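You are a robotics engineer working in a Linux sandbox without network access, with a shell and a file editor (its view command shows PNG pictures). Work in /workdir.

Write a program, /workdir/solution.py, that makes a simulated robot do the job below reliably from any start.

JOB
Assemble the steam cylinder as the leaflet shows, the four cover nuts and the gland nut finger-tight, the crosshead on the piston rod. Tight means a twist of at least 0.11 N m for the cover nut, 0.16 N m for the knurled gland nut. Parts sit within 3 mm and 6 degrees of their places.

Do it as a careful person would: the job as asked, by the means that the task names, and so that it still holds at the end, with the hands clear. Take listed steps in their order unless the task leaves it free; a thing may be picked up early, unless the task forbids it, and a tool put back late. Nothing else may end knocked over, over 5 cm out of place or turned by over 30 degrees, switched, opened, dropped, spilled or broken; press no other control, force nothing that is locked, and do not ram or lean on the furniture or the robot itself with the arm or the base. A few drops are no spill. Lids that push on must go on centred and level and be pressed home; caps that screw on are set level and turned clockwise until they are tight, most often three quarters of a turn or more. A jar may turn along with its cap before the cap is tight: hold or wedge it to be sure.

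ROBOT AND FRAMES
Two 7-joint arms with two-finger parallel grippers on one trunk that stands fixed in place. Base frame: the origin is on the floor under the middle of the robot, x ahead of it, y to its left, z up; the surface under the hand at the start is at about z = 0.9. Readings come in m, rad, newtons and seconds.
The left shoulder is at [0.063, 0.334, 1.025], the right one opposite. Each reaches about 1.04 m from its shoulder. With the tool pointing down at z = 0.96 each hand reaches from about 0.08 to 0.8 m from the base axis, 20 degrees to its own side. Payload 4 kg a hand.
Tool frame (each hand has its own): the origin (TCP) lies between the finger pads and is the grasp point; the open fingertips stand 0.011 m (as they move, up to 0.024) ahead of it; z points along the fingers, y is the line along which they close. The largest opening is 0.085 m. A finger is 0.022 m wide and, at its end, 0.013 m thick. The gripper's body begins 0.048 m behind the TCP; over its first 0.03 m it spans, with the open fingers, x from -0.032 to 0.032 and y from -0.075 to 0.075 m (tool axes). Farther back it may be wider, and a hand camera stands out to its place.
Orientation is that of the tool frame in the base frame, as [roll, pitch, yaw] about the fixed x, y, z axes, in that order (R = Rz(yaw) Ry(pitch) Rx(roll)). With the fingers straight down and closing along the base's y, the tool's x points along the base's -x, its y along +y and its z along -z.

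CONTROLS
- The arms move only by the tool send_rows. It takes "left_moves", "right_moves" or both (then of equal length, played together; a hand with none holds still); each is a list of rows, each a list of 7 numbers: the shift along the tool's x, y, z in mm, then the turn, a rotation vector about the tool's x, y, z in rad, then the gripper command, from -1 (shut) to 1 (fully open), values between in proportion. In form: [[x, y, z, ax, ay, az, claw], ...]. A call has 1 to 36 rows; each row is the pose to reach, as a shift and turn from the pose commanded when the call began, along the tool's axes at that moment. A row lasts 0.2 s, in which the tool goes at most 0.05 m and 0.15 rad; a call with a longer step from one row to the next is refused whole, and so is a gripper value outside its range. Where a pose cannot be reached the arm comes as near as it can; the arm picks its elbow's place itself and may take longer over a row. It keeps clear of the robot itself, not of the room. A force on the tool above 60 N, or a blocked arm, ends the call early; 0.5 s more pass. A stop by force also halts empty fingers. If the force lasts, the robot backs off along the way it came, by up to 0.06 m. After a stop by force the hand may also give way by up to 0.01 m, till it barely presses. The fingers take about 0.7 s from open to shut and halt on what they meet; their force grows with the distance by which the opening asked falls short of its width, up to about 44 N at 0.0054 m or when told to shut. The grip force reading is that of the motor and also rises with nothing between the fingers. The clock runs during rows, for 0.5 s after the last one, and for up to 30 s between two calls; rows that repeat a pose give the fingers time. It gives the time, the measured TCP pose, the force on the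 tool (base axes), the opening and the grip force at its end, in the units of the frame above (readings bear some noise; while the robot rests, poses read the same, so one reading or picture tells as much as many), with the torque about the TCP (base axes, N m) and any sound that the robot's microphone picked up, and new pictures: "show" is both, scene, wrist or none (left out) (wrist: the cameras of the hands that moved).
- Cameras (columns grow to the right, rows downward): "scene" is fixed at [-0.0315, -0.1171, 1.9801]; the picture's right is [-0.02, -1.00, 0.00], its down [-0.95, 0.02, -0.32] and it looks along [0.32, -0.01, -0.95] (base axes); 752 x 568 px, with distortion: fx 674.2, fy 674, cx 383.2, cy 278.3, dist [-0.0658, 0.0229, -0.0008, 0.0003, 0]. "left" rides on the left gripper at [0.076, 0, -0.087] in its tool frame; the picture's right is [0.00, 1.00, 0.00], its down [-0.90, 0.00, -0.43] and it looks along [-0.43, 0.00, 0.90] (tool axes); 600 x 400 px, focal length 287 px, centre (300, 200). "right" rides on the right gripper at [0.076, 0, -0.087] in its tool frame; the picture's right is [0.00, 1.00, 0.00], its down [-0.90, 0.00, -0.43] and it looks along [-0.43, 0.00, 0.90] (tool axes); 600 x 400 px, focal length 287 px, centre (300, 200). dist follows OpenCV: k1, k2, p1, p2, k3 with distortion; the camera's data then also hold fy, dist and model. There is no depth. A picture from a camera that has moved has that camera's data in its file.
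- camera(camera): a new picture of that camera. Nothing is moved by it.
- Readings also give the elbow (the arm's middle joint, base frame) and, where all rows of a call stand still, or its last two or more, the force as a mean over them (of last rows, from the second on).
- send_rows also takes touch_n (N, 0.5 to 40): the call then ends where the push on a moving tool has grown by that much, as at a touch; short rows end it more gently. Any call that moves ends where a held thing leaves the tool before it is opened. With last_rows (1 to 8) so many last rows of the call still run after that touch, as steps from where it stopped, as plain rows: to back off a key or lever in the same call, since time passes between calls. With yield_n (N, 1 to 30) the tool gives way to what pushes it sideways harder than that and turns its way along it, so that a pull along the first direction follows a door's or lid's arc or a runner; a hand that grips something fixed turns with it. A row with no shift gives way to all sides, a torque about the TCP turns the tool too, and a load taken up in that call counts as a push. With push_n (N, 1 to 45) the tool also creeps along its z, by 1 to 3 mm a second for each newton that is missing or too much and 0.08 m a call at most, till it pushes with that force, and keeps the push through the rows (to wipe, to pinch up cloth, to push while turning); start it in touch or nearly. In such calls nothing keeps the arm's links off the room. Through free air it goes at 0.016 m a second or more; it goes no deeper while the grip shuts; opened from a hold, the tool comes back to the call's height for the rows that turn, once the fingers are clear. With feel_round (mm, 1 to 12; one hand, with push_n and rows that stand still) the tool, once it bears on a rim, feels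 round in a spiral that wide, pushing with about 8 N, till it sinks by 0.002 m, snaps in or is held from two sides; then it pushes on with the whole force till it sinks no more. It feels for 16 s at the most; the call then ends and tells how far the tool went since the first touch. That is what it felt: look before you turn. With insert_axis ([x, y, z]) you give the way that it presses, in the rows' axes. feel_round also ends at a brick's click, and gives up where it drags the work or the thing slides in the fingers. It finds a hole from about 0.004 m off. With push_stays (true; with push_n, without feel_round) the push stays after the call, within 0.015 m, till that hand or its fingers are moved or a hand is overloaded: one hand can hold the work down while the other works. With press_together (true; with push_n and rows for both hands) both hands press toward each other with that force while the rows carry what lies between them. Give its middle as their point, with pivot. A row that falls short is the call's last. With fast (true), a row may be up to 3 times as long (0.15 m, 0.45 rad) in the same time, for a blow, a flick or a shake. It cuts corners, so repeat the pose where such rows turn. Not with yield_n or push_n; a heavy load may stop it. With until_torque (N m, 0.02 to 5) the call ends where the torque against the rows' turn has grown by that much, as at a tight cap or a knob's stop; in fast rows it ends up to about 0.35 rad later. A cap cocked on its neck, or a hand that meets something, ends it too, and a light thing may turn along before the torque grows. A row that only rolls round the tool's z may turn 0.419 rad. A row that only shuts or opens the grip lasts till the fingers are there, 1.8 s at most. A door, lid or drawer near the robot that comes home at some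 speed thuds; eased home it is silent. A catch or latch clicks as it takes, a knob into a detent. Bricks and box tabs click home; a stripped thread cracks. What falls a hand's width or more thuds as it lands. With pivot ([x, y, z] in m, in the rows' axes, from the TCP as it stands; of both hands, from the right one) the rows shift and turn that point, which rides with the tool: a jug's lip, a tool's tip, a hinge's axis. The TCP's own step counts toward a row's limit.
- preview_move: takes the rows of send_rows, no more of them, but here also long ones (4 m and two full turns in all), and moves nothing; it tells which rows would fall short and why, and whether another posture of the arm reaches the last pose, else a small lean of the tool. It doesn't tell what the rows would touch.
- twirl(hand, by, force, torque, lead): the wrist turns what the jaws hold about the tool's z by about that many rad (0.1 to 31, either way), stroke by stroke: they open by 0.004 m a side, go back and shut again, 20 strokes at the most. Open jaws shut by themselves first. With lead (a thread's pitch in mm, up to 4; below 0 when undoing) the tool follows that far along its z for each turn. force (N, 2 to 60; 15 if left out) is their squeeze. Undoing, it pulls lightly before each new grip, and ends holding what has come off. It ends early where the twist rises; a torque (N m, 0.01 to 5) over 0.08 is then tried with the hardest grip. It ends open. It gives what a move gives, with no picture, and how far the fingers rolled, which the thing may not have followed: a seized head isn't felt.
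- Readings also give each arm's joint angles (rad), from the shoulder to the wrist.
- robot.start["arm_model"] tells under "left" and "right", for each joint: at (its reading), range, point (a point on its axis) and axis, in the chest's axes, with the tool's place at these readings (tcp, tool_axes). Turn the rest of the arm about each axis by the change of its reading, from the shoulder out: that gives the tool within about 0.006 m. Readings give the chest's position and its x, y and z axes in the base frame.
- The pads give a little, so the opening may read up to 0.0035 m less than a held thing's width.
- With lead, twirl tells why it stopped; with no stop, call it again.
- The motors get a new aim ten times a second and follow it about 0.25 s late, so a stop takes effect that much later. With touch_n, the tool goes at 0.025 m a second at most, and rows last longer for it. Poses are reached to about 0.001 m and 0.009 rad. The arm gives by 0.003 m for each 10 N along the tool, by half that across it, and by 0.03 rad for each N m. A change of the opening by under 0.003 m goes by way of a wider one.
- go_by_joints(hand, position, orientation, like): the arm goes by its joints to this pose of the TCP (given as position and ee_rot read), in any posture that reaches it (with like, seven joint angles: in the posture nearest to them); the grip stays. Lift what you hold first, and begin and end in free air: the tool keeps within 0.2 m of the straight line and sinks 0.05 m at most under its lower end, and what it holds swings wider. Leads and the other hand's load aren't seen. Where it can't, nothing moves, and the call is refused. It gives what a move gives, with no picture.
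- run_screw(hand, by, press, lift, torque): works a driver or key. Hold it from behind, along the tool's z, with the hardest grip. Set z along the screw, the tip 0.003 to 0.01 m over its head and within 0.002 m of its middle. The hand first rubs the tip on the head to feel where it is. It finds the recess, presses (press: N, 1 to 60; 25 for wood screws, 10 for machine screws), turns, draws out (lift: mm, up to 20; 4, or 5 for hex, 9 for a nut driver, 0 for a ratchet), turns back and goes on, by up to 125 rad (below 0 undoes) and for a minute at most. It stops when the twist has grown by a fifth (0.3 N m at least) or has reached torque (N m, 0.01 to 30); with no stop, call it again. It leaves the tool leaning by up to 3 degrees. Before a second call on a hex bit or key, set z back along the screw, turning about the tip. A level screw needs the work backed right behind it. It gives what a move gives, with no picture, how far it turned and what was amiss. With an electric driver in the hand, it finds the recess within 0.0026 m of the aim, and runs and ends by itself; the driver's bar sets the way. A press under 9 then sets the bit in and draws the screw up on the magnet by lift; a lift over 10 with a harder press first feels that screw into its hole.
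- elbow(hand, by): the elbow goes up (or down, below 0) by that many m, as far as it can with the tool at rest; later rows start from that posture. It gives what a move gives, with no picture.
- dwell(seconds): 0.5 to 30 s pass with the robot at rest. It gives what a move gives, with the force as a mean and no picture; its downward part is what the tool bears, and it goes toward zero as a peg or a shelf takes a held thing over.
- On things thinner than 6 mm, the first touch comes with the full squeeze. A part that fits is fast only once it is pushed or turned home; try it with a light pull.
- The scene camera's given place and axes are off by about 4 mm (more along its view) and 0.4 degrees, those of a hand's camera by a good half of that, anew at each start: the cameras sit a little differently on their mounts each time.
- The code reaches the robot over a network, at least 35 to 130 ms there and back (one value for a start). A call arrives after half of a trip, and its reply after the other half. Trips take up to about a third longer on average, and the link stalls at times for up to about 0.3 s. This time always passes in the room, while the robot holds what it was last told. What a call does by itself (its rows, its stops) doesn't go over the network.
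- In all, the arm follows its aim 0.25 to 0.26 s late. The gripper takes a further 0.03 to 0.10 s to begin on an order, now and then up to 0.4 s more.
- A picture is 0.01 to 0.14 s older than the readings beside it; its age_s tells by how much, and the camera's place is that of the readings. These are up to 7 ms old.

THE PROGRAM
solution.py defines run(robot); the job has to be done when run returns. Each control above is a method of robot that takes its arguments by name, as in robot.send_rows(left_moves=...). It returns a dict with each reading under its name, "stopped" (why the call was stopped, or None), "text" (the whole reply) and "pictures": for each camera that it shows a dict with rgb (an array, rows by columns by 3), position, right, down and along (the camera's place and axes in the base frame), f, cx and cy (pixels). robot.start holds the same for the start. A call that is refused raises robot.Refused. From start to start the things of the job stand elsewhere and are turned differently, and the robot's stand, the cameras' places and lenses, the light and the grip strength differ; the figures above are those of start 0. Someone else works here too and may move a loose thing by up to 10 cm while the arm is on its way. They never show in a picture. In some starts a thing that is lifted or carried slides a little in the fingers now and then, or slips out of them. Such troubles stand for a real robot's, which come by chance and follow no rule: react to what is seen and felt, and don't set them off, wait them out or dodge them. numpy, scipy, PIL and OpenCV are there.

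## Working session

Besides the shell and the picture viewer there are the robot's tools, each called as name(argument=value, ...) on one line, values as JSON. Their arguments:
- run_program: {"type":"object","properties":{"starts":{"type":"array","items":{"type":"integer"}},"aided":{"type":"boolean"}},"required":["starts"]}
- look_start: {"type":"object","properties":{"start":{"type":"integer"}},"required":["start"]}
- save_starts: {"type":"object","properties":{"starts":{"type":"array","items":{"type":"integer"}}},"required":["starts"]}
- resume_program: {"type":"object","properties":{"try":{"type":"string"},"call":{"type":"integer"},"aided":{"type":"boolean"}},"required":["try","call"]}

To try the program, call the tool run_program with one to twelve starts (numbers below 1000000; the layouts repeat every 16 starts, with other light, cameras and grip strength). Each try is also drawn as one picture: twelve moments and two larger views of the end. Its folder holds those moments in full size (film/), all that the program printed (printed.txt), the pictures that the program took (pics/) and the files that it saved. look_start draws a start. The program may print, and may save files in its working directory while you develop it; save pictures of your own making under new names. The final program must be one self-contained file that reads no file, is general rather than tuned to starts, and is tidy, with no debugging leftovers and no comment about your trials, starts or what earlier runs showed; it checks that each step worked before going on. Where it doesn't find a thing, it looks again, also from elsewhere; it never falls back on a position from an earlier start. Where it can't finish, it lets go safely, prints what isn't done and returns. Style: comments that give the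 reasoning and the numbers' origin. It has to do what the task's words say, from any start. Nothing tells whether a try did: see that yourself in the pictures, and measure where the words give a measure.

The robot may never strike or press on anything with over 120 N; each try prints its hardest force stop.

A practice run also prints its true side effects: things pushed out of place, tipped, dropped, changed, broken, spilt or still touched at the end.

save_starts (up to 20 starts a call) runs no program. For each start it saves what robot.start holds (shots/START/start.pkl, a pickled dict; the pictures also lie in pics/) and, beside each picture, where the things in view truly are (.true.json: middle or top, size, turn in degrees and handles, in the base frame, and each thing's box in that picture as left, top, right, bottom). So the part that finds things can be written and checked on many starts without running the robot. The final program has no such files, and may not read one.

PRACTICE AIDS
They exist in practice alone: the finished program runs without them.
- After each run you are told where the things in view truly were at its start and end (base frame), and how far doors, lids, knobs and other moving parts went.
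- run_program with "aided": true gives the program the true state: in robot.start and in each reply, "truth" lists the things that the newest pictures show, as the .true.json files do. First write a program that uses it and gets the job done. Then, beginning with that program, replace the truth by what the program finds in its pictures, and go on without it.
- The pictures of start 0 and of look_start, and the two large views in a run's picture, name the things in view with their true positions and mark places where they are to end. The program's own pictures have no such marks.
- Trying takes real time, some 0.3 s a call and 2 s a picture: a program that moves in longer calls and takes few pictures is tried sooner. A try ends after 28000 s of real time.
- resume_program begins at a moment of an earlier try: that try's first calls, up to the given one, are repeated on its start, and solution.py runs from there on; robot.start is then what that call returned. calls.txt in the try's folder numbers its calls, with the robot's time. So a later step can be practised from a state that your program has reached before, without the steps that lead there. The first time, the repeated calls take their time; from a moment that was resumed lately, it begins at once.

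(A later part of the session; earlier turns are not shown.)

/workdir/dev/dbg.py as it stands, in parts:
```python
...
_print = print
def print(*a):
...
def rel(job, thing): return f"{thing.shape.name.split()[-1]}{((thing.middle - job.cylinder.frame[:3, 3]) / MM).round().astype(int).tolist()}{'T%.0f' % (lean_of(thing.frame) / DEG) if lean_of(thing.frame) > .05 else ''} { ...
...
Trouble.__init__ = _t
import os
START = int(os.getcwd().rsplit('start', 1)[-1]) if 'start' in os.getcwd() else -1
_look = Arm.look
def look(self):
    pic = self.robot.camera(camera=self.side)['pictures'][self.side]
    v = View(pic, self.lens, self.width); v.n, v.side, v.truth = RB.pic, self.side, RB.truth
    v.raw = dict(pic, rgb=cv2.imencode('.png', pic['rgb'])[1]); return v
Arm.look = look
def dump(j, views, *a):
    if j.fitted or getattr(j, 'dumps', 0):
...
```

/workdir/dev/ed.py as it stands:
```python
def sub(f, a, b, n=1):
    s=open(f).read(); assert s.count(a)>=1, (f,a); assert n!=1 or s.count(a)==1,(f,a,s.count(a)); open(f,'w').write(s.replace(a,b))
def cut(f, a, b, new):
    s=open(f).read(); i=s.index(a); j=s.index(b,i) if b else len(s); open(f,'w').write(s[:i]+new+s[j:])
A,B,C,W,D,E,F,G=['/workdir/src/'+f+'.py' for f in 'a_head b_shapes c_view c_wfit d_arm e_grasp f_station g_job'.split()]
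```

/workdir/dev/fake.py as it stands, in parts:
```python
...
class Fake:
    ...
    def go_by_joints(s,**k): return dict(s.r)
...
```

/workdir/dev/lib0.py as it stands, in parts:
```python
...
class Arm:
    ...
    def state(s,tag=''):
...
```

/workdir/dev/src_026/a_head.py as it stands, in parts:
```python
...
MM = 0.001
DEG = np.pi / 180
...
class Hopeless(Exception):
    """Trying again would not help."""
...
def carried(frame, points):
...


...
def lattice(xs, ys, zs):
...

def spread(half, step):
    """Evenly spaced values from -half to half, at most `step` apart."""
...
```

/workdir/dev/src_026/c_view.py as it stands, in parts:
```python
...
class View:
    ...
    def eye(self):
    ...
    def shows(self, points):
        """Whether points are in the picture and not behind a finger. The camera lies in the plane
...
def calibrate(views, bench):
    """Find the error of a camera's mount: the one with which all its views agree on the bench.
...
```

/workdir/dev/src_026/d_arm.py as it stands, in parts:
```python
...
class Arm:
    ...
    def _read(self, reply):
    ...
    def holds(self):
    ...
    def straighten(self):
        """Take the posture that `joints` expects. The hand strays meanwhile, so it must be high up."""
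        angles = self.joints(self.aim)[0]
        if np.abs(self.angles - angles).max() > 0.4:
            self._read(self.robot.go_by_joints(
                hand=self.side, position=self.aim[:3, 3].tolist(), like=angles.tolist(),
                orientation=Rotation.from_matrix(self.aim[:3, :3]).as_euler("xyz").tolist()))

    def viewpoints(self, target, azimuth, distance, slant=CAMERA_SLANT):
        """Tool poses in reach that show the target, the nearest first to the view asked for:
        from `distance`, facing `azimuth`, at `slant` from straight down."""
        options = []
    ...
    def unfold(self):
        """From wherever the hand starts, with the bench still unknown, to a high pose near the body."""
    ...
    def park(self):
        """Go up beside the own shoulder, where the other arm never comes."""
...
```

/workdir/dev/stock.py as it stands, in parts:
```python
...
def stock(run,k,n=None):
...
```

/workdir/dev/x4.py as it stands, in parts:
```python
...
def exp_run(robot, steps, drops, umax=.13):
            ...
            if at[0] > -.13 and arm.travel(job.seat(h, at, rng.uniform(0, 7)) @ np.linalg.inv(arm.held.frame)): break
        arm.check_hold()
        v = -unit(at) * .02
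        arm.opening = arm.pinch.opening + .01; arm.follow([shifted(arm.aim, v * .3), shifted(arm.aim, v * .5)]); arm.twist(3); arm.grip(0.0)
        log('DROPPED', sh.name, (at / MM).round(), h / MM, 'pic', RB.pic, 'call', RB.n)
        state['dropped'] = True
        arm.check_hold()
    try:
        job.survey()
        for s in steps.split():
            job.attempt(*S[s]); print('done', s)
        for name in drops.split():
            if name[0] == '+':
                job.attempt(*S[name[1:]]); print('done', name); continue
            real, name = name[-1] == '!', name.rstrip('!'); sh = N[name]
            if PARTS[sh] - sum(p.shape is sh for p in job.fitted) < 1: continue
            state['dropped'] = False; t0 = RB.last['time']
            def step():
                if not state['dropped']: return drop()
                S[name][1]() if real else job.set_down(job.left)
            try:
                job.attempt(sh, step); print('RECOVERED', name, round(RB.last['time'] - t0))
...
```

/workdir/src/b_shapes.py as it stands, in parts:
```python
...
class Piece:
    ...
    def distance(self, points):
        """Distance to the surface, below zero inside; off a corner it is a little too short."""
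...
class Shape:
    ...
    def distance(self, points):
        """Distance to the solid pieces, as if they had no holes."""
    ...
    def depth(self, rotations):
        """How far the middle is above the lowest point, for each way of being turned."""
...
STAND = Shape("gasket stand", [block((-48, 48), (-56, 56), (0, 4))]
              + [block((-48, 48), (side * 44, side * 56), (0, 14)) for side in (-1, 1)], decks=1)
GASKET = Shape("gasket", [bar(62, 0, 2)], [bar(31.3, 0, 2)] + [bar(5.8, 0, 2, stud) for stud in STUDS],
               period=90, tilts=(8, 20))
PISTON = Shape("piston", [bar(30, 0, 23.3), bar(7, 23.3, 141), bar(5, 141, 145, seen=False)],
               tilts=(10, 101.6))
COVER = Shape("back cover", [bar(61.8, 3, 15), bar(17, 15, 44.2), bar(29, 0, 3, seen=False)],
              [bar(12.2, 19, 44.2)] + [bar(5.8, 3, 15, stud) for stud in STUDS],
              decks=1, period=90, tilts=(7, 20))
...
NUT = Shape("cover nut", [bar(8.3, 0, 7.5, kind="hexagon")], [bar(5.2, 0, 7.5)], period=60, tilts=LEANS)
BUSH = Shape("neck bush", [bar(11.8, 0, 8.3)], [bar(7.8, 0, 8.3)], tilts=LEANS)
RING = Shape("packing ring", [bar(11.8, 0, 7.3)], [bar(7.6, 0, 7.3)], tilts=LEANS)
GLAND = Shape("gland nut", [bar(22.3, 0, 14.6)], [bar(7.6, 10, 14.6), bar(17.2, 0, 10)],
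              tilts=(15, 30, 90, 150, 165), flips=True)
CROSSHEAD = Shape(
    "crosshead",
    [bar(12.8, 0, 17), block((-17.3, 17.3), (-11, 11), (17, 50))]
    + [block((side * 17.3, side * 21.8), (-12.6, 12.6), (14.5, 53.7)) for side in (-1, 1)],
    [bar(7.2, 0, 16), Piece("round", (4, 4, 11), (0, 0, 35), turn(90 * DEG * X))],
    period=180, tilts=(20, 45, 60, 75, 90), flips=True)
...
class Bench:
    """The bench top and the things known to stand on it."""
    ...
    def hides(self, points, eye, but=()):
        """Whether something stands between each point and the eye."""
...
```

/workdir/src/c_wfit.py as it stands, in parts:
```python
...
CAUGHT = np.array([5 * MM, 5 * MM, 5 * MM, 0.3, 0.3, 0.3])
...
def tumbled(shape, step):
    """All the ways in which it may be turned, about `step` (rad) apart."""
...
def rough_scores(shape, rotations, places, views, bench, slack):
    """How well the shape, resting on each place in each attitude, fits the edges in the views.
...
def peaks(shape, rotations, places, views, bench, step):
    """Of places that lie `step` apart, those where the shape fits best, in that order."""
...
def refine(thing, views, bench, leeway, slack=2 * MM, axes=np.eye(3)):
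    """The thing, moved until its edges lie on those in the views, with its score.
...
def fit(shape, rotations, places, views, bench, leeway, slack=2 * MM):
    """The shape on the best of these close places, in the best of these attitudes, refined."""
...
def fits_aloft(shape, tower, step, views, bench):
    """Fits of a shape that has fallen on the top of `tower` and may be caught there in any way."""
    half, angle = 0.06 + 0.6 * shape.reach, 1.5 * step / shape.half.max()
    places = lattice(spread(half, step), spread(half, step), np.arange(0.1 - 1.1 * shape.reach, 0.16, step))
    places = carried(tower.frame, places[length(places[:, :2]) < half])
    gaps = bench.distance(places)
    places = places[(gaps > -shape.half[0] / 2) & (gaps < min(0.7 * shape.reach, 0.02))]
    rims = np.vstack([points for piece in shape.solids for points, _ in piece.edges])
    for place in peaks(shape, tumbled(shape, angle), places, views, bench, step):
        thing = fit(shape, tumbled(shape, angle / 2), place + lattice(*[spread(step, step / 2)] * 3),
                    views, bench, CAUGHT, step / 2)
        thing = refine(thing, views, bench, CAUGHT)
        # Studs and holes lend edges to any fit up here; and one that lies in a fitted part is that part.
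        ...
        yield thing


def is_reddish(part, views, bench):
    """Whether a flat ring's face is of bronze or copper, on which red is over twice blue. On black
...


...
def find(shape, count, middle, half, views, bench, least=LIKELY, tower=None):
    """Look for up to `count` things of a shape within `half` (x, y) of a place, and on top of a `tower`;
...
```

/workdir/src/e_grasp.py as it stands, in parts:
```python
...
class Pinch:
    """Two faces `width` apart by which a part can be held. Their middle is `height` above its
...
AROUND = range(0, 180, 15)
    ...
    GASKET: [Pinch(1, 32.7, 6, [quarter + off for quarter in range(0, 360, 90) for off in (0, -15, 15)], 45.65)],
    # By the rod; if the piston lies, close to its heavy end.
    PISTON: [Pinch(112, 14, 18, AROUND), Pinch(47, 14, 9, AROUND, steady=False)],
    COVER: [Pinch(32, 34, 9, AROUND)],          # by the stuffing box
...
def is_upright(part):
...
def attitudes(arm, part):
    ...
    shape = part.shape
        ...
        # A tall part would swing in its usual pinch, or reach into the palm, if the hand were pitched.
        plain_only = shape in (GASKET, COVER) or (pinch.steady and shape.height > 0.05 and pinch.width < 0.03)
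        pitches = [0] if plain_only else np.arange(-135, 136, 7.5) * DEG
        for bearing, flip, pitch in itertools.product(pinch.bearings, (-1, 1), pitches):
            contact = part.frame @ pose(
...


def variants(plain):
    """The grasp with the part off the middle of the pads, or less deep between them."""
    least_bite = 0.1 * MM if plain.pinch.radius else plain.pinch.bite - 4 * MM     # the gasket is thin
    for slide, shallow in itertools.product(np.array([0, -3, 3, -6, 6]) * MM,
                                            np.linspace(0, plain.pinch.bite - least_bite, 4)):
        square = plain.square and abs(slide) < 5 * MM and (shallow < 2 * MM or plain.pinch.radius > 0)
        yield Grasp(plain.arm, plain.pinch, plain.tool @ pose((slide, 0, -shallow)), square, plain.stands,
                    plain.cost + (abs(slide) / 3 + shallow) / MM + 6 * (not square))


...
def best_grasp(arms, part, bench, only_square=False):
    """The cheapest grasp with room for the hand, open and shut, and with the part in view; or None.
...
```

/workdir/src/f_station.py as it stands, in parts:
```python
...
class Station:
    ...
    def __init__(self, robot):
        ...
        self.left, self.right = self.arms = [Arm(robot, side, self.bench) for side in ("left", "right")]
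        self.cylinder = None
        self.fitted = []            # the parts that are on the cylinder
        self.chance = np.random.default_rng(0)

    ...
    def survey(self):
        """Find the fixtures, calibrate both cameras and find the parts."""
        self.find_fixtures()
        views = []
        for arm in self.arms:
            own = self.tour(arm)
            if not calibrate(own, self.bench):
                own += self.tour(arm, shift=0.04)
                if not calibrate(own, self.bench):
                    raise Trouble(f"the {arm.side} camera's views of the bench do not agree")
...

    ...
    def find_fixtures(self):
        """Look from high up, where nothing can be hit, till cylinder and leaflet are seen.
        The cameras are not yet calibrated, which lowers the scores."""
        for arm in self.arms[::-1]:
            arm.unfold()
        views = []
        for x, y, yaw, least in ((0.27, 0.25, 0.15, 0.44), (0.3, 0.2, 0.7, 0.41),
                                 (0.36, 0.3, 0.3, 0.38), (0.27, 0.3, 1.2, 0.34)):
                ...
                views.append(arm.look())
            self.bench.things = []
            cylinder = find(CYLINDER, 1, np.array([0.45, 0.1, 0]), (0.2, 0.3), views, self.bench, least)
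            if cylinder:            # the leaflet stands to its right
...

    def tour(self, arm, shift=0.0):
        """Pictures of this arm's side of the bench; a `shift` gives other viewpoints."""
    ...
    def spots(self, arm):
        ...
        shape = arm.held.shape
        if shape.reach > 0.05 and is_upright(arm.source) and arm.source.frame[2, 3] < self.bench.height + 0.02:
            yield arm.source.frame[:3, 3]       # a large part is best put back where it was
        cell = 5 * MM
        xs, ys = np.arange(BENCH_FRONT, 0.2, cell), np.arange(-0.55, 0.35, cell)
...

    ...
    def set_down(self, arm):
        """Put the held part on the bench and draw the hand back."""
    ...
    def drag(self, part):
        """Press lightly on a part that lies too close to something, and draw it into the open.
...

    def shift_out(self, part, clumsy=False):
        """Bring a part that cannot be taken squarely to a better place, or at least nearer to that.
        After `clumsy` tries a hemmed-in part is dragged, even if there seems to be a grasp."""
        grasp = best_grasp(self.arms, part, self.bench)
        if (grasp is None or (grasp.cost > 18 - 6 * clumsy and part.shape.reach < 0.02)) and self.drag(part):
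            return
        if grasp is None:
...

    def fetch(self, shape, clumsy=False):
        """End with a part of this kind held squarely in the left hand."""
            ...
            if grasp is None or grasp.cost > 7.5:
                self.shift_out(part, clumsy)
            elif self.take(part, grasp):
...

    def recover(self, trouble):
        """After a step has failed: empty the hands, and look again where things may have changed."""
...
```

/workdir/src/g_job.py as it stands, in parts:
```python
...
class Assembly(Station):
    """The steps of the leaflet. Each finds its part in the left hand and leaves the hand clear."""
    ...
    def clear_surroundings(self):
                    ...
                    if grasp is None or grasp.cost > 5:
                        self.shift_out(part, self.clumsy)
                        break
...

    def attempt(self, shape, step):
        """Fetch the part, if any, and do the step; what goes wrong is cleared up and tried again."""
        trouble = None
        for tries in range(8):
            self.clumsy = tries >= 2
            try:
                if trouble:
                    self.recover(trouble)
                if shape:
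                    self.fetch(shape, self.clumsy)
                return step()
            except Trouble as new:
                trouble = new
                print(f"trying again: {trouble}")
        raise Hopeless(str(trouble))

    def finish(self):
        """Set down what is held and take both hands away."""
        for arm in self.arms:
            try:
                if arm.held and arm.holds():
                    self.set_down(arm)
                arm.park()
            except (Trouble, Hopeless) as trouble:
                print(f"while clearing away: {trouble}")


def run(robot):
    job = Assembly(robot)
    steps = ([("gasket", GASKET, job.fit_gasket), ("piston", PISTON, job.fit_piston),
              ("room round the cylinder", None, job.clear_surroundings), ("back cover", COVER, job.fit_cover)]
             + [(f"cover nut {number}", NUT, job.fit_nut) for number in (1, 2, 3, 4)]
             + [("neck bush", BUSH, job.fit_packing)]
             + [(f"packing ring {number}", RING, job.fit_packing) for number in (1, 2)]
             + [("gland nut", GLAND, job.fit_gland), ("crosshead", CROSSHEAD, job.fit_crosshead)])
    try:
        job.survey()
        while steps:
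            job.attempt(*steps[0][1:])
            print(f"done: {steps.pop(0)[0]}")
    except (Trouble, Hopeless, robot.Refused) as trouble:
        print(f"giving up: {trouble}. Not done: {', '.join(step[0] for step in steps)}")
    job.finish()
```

View /workdir/v/m.png

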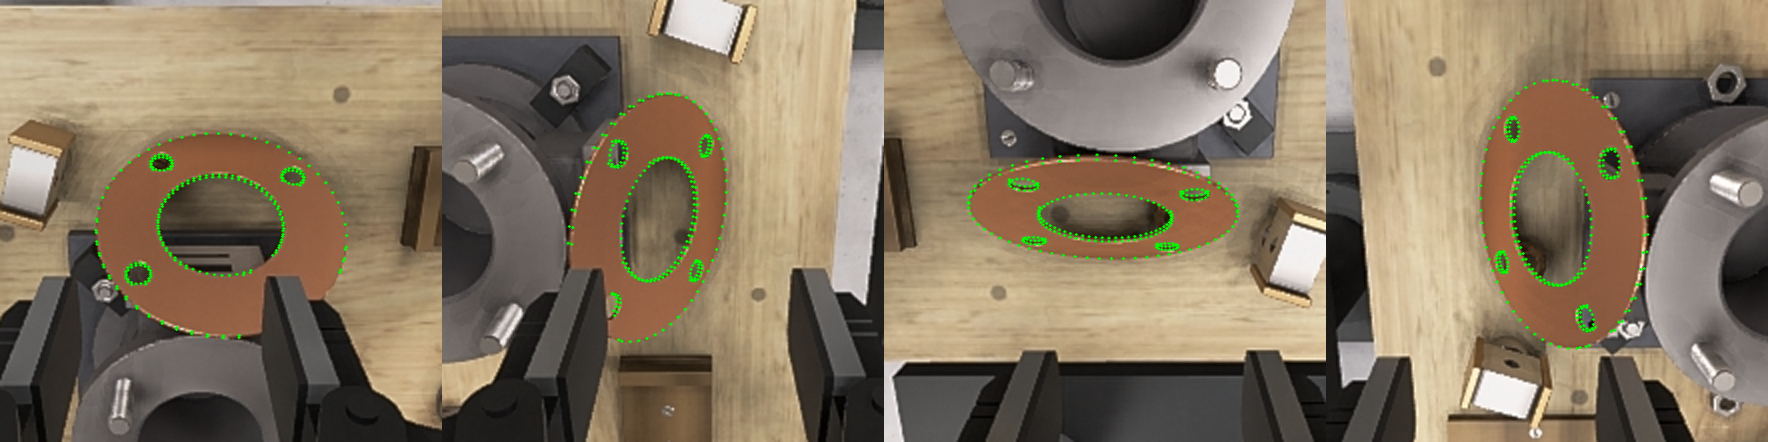

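```bash
cd /workdir; cat > /tmp/t1.py <<'EOF'
exec(open('/workdir/dev/stock.py').read())
j,V,args=stock('027_start201',22); b=j.bench
c=j.cylinder.frame[:3,3]+[-.099,.011,.052]
R=tumbled(GASKET,7*DEG); R=R[np.abs(np.arccos(R[:,2,2])-56*DEG)<.12]
t=fit(GASKET,R,c-.052*Z+lattice(*[spread(.004,.002)]*3),V,b,CAUGHT,3*MM); t=refine(t,V,b,CAUGHT)
r=t.frame[None,:3,:3]; pl=t.middle-GASKET.depth(r[0])*Z; top=pl+1.5*GASKET.depth(r[0])*Z
print((top-j.cylinder.frame[:3,3])*1000,[(v.shows(top[None]),b.hides(top[None],v.eye)) for v in V],[rel(j,x) for x in b.things if x.distance(top)<.02])
print([rough_scores(GASKET,r,pl[None],[v],Bench(),6*MM) for v in V])
EOF
python3 /tmp/t1.py
```

```text
[-98.  11.  78.] [(array([ True]), array([False])), (array([ True]), array([False])), (array([ True]), array([False])), (array([ True]), array([False]))] []
[array([[0.]], dtype=float32), array([[0.]], dtype=float32), array([[0.]], dtype=float32), array([[0.]], dtype=float32)]
```

```bash
cd /workdir; cat >> /tmp/t1.py <<'EOF'
_s=support
def support(shape,n,s):
    print(s.ravel(), (np.arctan2(n[...,1],n[...,0])/DEG).round().ravel()); return _s(shape,n,s)
rough_scores(GASKET,r,pl[None],V[:1],Bench(),6*MM)
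print(GASKET.depth(r[0]),GASKET.depth(r),rel(j,t))
EOF
python3 /tmp/t1.py | tail -n +3
```

```text
[138 139 163  89 189 206 207 195  91 198   0 135 166 156 187 134 182 125 161 205 130 114 153 198 160  64  83 113  94 107 127 153 139 150 114 140   0   0   0   0] [   8.  -45.  -95. -150.  148.  109.   72.   23.  -39.  -83. -134.  166.  116.   76.   34.  -28. -118. -178.  132.   91.   48.  -13.  -61. -106. -162.   58.  130.  -26.  161.  -17.   79.  -84.   97.
 -123.   58. -103.   77. -153.   29. -153.]
0.052283829911485426 [0.] gasket[-98, 11, 51]T57
```

```bash
cd /workdir; cat > /tmp/e.py <<'EOF'
exec(open('/workdir/dev/ed.py').read())
cut(W,'''    for place in peaks(shape, tumbled''','''def is_reddish''','''    coarse, fine, things = tumbled(shape, angle), tumbled(shape, angle / 2), []
    for place in itertools.islice(peaks(shape, coarse, places, views, bench, step), 30):
        axis = coarse[rough_scores(shape, coarse, place[None], views, bench, 0.6 * step).argmax(), :, 2]
        thing = fit(shape, fine[fine[:, :, 2] @ axis > np.cos(angle)],
                    place + lattice(*[spread(step, step / 2)] * 3), views, bench, CAUGHT, step / 2)
        things.append(refine(thing, views, bench, CAUGHT))
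        # Studs and holes lend edges to any fit up here; and one that lies in a fitted part is that part.
        things[-1].score -= 0.1 + (np.mean(bench.distance(carried(things[-1].frame, rims)) < MM) > 0.6)
    return sorted(things, key=lambda thing: -thing.score)


''')
sub(E,'''        plain_only = shape in (GASKET, COVER) or (pinch.steady and shape.height > 0.05 and pinch.width < 0.03)
        pitches = [0] if plain_only else np.arange(-135, 136, 7.5) * DEG
''','''        plain_only = pinch.steady and shape.height > 0.05 and pinch.width < 0.03
        pitches = [0] if plain_only else np.arange(-135, 136, 7.5) * DEG
''')
sub(E,'''    least_bite = 0.1 * MM if plain.pinch.radius else plain.pinch.bite - 4 * MM     # the gasket is thin
    for slide, shallow in itertools.product(np.array([0, -3, 3, -6, 6]) * MM,
                                            np.linspace(0, plain.pinch.bite - least_bite, 4)):
        square = plain.square and abs(slide) < 5 * MM and (shallow < 2 * MM or plain.pinch.radius > 0)
''','''    thin = plain.pinch.radius > 0       # the pads' edges ride over the gasket unless they reach well below it
    for slide, shallow in itertools.product(np.array([0, -3, 3, -6, 6]) * MM,
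                                            np.linspace(0, 3 * MM if thin else 4 * MM, 4)):
        square = plain.square and abs(slide) < 5 * MM and (shallow < 2 * MM or thin)
''')
sub(E,'''    # By the rod; if the piston lies, close to its heavy end.
    PISTON: [Pinch(112, 14, 18, AROUND), Pinch(47, 14, 9, AROUND, steady=False)],''','''    # By the rod; if the piston lies, close to its heavy end or by that.
    PISTON: [Pinch(112, 14, 18, AROUND), Pinch(47, 14, 9, AROUND, steady=False),
             Pinch(12, 60, 7, AROUND, steady=False)],''')
sub(F,'''        if shape.reach > 0.05 and is_upright(arm.source) and arm.source.frame[2, 3] < self.bench.height + 0.02:
            yield arm.source.frame[:3, 3]       # a large part is best put back where it was
''','''        if shape is GASKET:                     # from the flat bench it could not be picked up again
            yield from (thing.frame[:3, 3] + STAND.height * Z for thing in self.bench.things if thing.shape is STAND)
        elif shape.reach > 0.05 and is_upright(arm.source) and arm.source.frame[2, 3] < self.bench.height + 0.02:
            yield arm.source.frame[:3, 3]       # a large part is best put back where it was
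''')
EOF
python3 /tmp/e.py; (timeout 570 python3 dev/t_replay.py 027_start201:22 023_start104:25 026_start13:207 > /tmp/a.txt 2>&1 &  timeout 570 python3 dev/t_replay.py 027_start203:171 027_start202:113,117 026_start9:256,77 > /tmp/b.txt 2>&1; wait); cat /tmp/a.txt /tmp/b.txt | sed 's/UNSEEN [a-z ]*\[[-0-9]*, [-0-9]*, -[0-9]*\] T[0-9]*//g' | cut -c1-260; grep -n "seated" runs/027_start201/log.txt runs/027_start200/log.txt | cut -c1-150 | head -8
```

```text
start201 22 4 34s gasket[-98, 11, 51]T57 0.68 ok(T56 1.3)|ring[-2, 73, 7]T18 0.43 GHOST gone ['bush[-112, -24, 4]T0!'] UNSEEN neck bush[-109, -24, 4] T0
start104 25 4 32s gasket[-52, 43, 89]T42 0.63 ok(T42 0.9)|bush[32, 107, 4]T0 0.50 ok(T0 0.9) gone ['bush[32, 106, 4]T0!']
start13 207 4 11s ring[-31, -203, 4]T14 0.74 ok(T0 0.9)|nut[48, 17, 123]T77 0.46 ok(T90 2.8)
MB 330
start203 171 4 40s cover[-62, -81, 63]T63 0.48 ok(T63 0.7) 
start202 113 4 12s gasket[-137, 61, 1]T0 0.76 ok(T0 1.6)|piston[60, 3, 108]T87 0.61 ok(T88 2.3)
start9 256 4 26s nut[-1, -10, 156]T48 0.54 ok(T50 1.7) 
start9 77 4 12s nut[-27, -20, 121]T90 0.48 ok(T90 1.2)
MB 329
runs/027_start201/log.txt:74:[861] seated piston 0.19 [0.1 0.2 0.2] 0.22 true-est [-0.7 -0.3  0.5] tilt 0 dyaw 0 z 0.922
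runs/027_start201/log.txt:75:[865] seated piston 0.20 [-0.   0.4  1.2] 0.12 true-est [-0.7 -0.3  0.5] tilt 0 dyaw 0 z 0.922
runs/027_start201/log.txt:76:[869] seated piston 0.25 [-0.3  0.2  1.5] 0.22 true-est [-0.7 -0.3  0.5] tilt 0 dyaw 0 z 0.922
runs/027_start200/log.txt:119:[1134] seated back cover 0.68 [ 0.2 -0.2 -2.1] 0.24 true-est [ 0.9 -0.5 -2.1] tilt 0 dyaw 0 z 0.996
runs/027_start200/log.txt:120:[1138] seated back cover 0.68 [ 0.  -0.2 -2.2] 0.27 true-est [ 0.9 -0.5 -2.1] tilt 0 dyaw 0 z 0.996
runs/027_start200/log.txt:121:[1148] seated back cover 0.69 [ 0.  -0.2 -2.2] 0.22 true-est [ 0.9 -0.5 -2.1] tilt 0 dyaw 0 z 0.996
runs/027_start200/log.txt:132:[1229] seated back cover 0.68 [-0.6 -0.8 -2.2] 0.32 true-est [-0.1 -1.5 -2.1] tilt 0 dyaw 0 z 0.996
runs/027_start200/log.txt:133:[1233] seated back cover 0.70 [-0.4 -0.8 -1.9] 0.22 true-est [-0.1 -1.5 -2.1] tilt 0 dyaw 0 z 0.996
```

```bash
cd /workdir; cat > /tmp/e.py <<'EOF'
exec(open('/workdir/dev/ed.py').read())
sub(F,'''        self.cylinder = None
        self.fitted = []            # the parts that are on the cylinder
''','''        self.cylinder = self.leaflet = None
        self.fitted = []            # the parts that are on the cylinder
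        self.tries = 0              # how often the present step has failed
''')
sub(F,'''        self.find_fixtures()
        views = []
        for arm in self.arms:
            own = self.tour(arm)
            if not calibrate(own, self.bench):
                own += self.tour(arm, shift=0.04)
''','''        self.find_fixtures()
        views, shift = [], -0.02 * (self.tries % 3)
        for arm in self.arms:
            own = self.tour(arm, shift)
            if not calibrate(own, self.bench):
                own += self.tour(arm, shift + 0.04)
''')
sub(F,'''        for arm in self.arms[::-1]:
            arm.unfold()
        views = []
''','''        self.bench.things, views = [], []
        for arm in self.arms[::-1]:
            arm.lens.error = np.eye(4)
            arm.unfold()
''')
sub(F,'''            self.bench.things = []
            cylinder = find(''','''            cylinder = find(''')
sub(F,'''    def shift_out(self, part, clumsy=False):
        """Bring a part that cannot be taken squarely to a better place, or at least nearer to that.
        After `clumsy` tries a hemmed-in part is dragged, even if there seems to be a grasp."""
        grasp = best_grasp(self.arms, part, self.bench)
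        if (grasp is None or (grasp.cost > 18 - 6 * clumsy and part.shape.reach < 0.02)) and self.drag(part):
''','''    def shift_out(self, part):
        """Bring a part that cannot be taken squarely to a better place, or at least nearer to that.
        A small part is dragged rather than taken by a poor grasp, the more so once tries have failed."""
        grasp = best_grasp(self.arms, part, self.bench)
        poor = grasp is None or (grasp.cost > (18 if self.tries < 2 else 12) and part.shape.reach < 0.02)
        if poor and self.drag(part):
''')
sub(F,"def fetch(self, shape, clumsy=False):","def fetch(self, shape):")
sub(F,"self.shift_out(part, clumsy)","self.shift_out(part)")
sub(G,"self.shift_out(part, self.clumsy)","self.shift_out(part)")
cut(G,'''        trouble = None
        for tries''',None,'''        trouble = None
        for self.tries in range(8):
            try:
                if trouble:
                    self.recover(trouble)
                if shape:
                    self.fetch(shape)
                return step()
            except Trouble as new:
                trouble = new
                print(f"trying again: {trouble}")
        raise Hopeless(str(trouble))

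    def finish(self):
        """Set down what is held and take both hands away."""
        for arm in self.arms:
            try:
                if arm.held and arm.holds():
                    self.set_down(arm)
                arm.park()
            except Exception as fault:
                print(f"while clearing away: {fault}")


def run(robot):
    job = Assembly(robot)
    steps = ([("finding the things", None, job.survey),
              ("gasket", GASKET, job.fit_gasket), ("piston", PISTON, job.fit_piston),
              ("room round the cylinder", None, job.clear_surroundings), ("back cover", COVER, job.fit_cover)]
             + [(f"cover nut {number}", NUT, job.fit_nut) for number in (1, 2, 3, 4)]
             + [("neck bush", BUSH, job.fit_packing)]
             + [(f"packing ring {number}", RING, job.fit_packing) for number in (1, 2)]
             + [("gland nut", GLAND, job.fit_gland), ("crosshead", CROSSHEAD, job.fit_crosshead)])
    try:
        while steps:
            job.attempt(*steps[0][1:])
            print(f"done: {steps.pop(0)[0]}")
    except Exception as fault:      # whatever it is, the hands are to be emptied and taken away
        print(f"giving up: {fault}. Not done: {', '.join(step[0] for step in steps)}")
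    job.finish()
''')
sub(D,'''            self._read(self.robot.go_by_joints(
                hand=self.side, position=self.aim[:3, 3].tolist(), like=angles.tolist(),
                orientation=Rotation.from_matrix(self.aim[:3, :3]).as_euler("xyz").tolist()))
''','''            try:
                self._read(self.robot.go_by_joints(
                    hand=self.side, position=self.aim[:3, 3].tolist(), like=angles.tolist(),
                    orientation=Rotation.from_matrix(self.aim[:3, :3]).as_euler("xyz").tolist()))
            except self.robot.Refused:      # nothing has moved; raising the elbow does most of it
                self._read(self.robot.elbow(hand=self.side, by=0.3))
''')
sub('/workdir/dev/dbg.py',"import os\n",'''import os
_attempt = Assembly.attempt
def attempt(self, *a):
    try: return _attempt(self, *a)
    except Hopeless: raise
    except Exception:
        _print(traceback.format_exc()); raise
Assembly.attempt = attempt
''')
sub('/workdir/dev/x4.py','''    try:
        job.survey()''','''    _loc, _every = job.locate, job.look_everywhere
    def locate(sh):
        if RB.last['time'] - state.get('t0', 0) > 500: raise Hopeless('out of time')
        return _loc(sh)
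    def every(shift=0.):
        if shift: raise Hopeless('not seen')
        _every()
    job.locate, job.look_everywhere = locate, every
    try:
        job.survey()''')
sub('/workdir/dev/x4.py','''        for name in drops.split():
''','''        for name in drops.split():
            state['t0'] = RB.last['time']
''')
sub('/workdir/dev/x4.py','''            job.attempt(*S[s]); print''','''            state['t0'] = RB.last['time']; job.attempt(*S[s]); print''')
EOF
python3 /tmp/e.py; dev/build.sh; sed -n '/def find_fixtures/,/raise Trouble/p' src/f_station.py
```

```text
2103 solution.py
    def find_fixtures(self):
        """Look from high up, where nothing can be hit, till cylinder and leaflet are seen.
        The cameras are not yet calibrated, which lowers the scores."""
        self.bench.things, views = [], []
        for arm in self.arms[::-1]:
            arm.lens.error = np.eye(4)
            arm.unfold()
        for x, y, yaw, least in ((0.27, 0.25, 0.15, 0.44), (0.3, 0.2, 0.7, 0.41),
                                 (0.36, 0.3, 0.3, 0.38), (0.27, 0.3, 1.2, 0.34)):
            for arm in self.arms:
                arm.travel(pose((x, arm.sign * y, HIGH), turn(arm.sign * yaw * Z) @ FINGERS_DOWN))
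                views.append(arm.look())
            cylinder = find(CYLINDER, 1, np.array([0.45, 0.1, 0]), (0.2, 0.3), views, self.bench, least)
            if cylinder:            # the leaflet stands to its right
                self.cylinder = cylinder[0]
                leaflet = find(LEAFLET, 1, self.place(0.1, -0.36), (0.12, 0.12), views, self.bench, least)
                if leaflet:
                    self.leaflet = leaflet[0]
                    self.bench.things += [Thing(shape, self.cylinder.frame) for shape in BYSTANDERS]
                    return
            self.bench.things = []
        raise Trouble("the cylinder and its leaflet are not to be seen")
```

```bash
cd /workdir; ls; wc -l src/*.py solution.py; cat dev/build.sh; cat dev/dbg.py
```

```text
__pycache__
data
dev
pics
runs
shots
solution.py
src
start0
v
   115 src/a_head.py
   290 src/b_shapes.py
   190 src/c_view.py
   232 src/c_wfit.py
   327 src/d_arm.py
   184 src/e_grasp.py
   376 src/f_station.py
   284 src/g_job.py
  2103 solution.py
  4101 total
#!/bin/bash
cd /workdir; cat src/*.py > solution.py; if [ "$1" != clean ]; then cat dev/dbg.py >> solution.py; fi; for f in "${@:2}"; do cat $f >> solution.py; done
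python3 -m py_compile solution.py && wc -l solution.py; python3 -m pyflakes solution.py 2>/dev/null | head


# ================= development only
import pickle, time, traceback, resource
_print = print
def print(*a):
    _print(f"[{RB.last['time']:.0f}]", *a, flush=True)
np.set_printoptions(precision=1, suppress=True, linewidth=250)
TN = {'piston with rod':PISTON,'copper gasket':GASKET,'back cover':COVER,'neck bush':BUSH,'packing ring':RING,'crosshead':CROSSHEAD,'cover nut':NUT,'knurled gland nut':GLAND}
LOG = None
def log(*a):
    LOG.write(f"[{RB.last['time']:.0f}] " + ' '.join(f'{x:.2f}' if isinstance(x, float) else str(x) for x in a) + '\n'); LOG.flush()
class Rb:
    def __init__(s, robot):
        s.r, s.start, s.Refused, s.last, s.truth, s.n, s.pic = robot, robot.start, robot.Refused, robot.start, [], 0, 0
    def __getattr__(s, n):
        def f(**k):
            r = getattr(s.r, n)(**k); s.n += 1
            if n == 'camera':
                s.truth = r.get('truth') or []; s.pic += 1
            else:
                s.last = r
                snd = [l for l in r['text'].split('\n') if 'sound' in l.lower() or 'heard' in l.lower()]
                if snd: log('   SOUND', s.n, snd)
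                if r['stopped'] or n not in ('send_rows', 'dwell', 'elbow'):
                    h = 'left' if 'left_moves' in k or k.get('hand') == 'left' else 'right'
                    log('   call', s.n, n, h, {a: b for a, b in k.items() if not a.endswith('moves') and n == 'send_rows'}, (r['stopped'] or '').replace('stopped in ', '').replace('(left hand): ', '').split(';')[0].replace('the force on the tool changed by as much as was asked', 'TOUCH')[:60], 'F', np.array(r[h + '_force']), 'at', np.array(r[h + '_position']) / MM)
            return r
        return f
def truth_of(thing):
    T = [t for t in RB.truth if TN.get(t['name']) is thing.shape]
    if not T: return 'truth -'
    t = min(T, key=lambda t: length(thing.middle - t['centre']))
    return f"true-est {(t['centre'] - thing.middle) / MM} tilt {t['tilt']} dyaw {wrapped(t['yaw'] - yaw_of(thing.frame) / DEG, thing.shape.period / DEG) if thing.shape.period else 0:.0f} z {t['foot_top_z'][0]}"
def wrap(cls, name, after=None, before=None):
    old = getattr(cls, name)
    def new(self, *a, **k):
        if before: before(self, *a, **k)
        r = old(self, *a, **k)
        if after: after(self, r, *a, **k)
        return r
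    setattr(cls, name, new)
def rel(job, thing): return f"{thing.shape.name.split()[-1]}{((thing.middle - job.cylinder.frame[:3, 3]) / MM).round().astype(int).tolist()}{'T%.0f' % (lean_of(thing.frame) / DEG) if lean_of(thing.frame) > .05 else ''} {thing.score:.2f}"
def note(job, what, *a):
    arm = job.left
    if what == 'grip':
        seen, view = a; h = np.linalg.inv(view.tool) @ seen.frame
        log('grip', seen.shape.name, float(seen.score), 'pic', RB.pic, 'd', (h - arm.held.frame)[:3, 3] / MM, 'turn', turn_between(pose(rotation=arm.held.frame[:3, :3].T), pose(rotation=h[:3, :3].T)) / -DEG, truth_of(seen), 'w', arm.width / MM)
    elif what == 'seated':
        seen, part = a; log('seated', part.shape.name, float(seen.score), (seen.middle - part.middle) / MM, float(lean_of(seen.frame) / DEG), truth_of(part))
    elif what == 'slide': log('slide gate', a[0] / MM, 'gap', a[1] / MM, 'F', arm.force)
    elif what == 'measure': log('measure', a[0].shape.name, float(a[0].score), (a[0].middle - a[1].middle) / MM)
    elif what == 'drag':
        p, ar, tool, way = a; log('drag', rel(job, p), ar.side, 'z', tool[:3, 2] * 100, 'x', tool[:3, 0] * 100, 'way', way / MM, 'cpu', time.process_time())
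    elif what == 'proud': log('proud', a[0] / MM)
    else: log(what, *[round(x, 3) if isinstance(x, float) else x for x in a], 'tq', float(arm.torque[2]), 'F', arm.force, 'w', arm.width / MM, 'g', RB.last['left_grip_force'], 'roll', float(arm.roll_of(arm.tool)))
Station.note = note
wrap(Station, 'sight', lambda j, r, arm, p: log('sight', rel(j, p), 'pic', RB.pic, 'moved', r / MM, truth_of(p)))
def stock_log(j, r, views, middle, half):
    T = {(t['name'], tuple(t['centre'])): t for v in views for t in getattr(v, 'truth', []) if t['name'] in TN}.values()
    known = [p for p in j.bench.things if p.shape.name in [s.name for s in PARTS]]
    def match(p, t): return TN[t['name']].name == p.shape.name and length(p.middle - t['centre']) < (.005 if p.shape.reach < .05 else .015)
    old = getattr(j, 'old', [])
    log('stock', RB.pic, ' '.join(rel(j, p) for p in j.loose() if not any(length(p.middle - o) < .002 for o in old)), 'missing', [s.name for s in PARTS if j.missing(s)],
        'UNSEEN', [(t['name'], ((t['centre'] - j.cylinder.frame[:3, 3]) / MM).round().astype(int).tolist(), t['tilt']) for t in T if not any(match(p, t) for p in known)],
        'GHOST', [rel(j, p) for p in j.loose() if (np.abs(p.middle - middle)[:2] < half).all() and not any(match(p, t) for t in T)])
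    j.old = [p.middle for p in j.loose()]
wrap(Station, 'take_stock', stock_log)
wrap(Station, 'find_fixtures', lambda j, r: log('fixtures', j.cylinder.score, j.leaflet.score, 'pics', RB.pic))
wrap(Station, 'survey', lambda j, r: log('survey', j.cylinder.frame[:3, 3] / MM, yaw_of(j.cylinder.frame) / DEG, rel(j, j.leaflet), [rel(j, t) for t in j.bench.things if t.shape is BOARD], 'cpu', time.process_time(), 'MB', resource.getrusage(0).ru_maxrss // 1024))
wrap(Station, 'take', lambda j, r, p, g: log('took', r, g.arm.width / MM), lambda j, p, g: log('take', rel(j, p), g.arm.side, 'cost', float(g.cost), 'lean', float(180 - lean_of(g.tool) / DEG), 'cpu', time.process_time()))
wrap(Station, 'set_down', lambda j, r, arm: log('set down', rel(j, r)))
_trouble = Trouble.__init__
def _t(s, m, place=None):
    _trouble(s, m, place); log('TROUBLE', m, 'pic', RB.pic, 'call', RB.n)
Trouble.__init__ = _t
import os
_attempt = Assembly.attempt
def attempt(self, *a):
    try: return _attempt(self, *a)
    except Hopeless: raise
    except Exception:
        _print(traceback.format_exc()); raise
Assembly.attempt = attempt
START = int(os.getcwd().rsplit('start', 1)[-1]) if 'start' in os.getcwd() else -1
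_look = Arm.look
def look(self):
    pic = self.robot.camera(camera=self.side)['pictures'][self.side]
    v = View(pic, self.lens, self.width); v.n, v.side, v.truth = RB.pic, self.side, RB.truth
    v.raw = dict(pic, rgb=cv2.imencode('.png', pic['rgb'])[1]); return v
Arm.look = look
def dump(j, views, *a):
    if j.fitted or getattr(j, 'dumps', 0):
        pickle.dump(dict(things=[(t.shape.name, t.frame, t in j.fitted) for t in j.bench.things], args=a, lens={x.side: (x.lens.mount, x.lens.error) for x in j.arms},
                     views=[(v.raw, v.side, v.opening, v.n, v.truth) for v in views]), open(f'stock{RB.pic}.pkl', 'wb'))
    j.dumps = 1
wrap(Station, 'take_stock', None, dump)
_run = run
def run(robot):
    global RB, LOG
    RB, LOG = Rb(robot), open('log.txt', 'w')
    try:
        _run(RB)
    finally:
        log('end cpu', time.process_time(), 'MB', resource.getrusage(0).ru_maxrss // 1024, 'pics', RB.pic, 'calls', RB.n)
```

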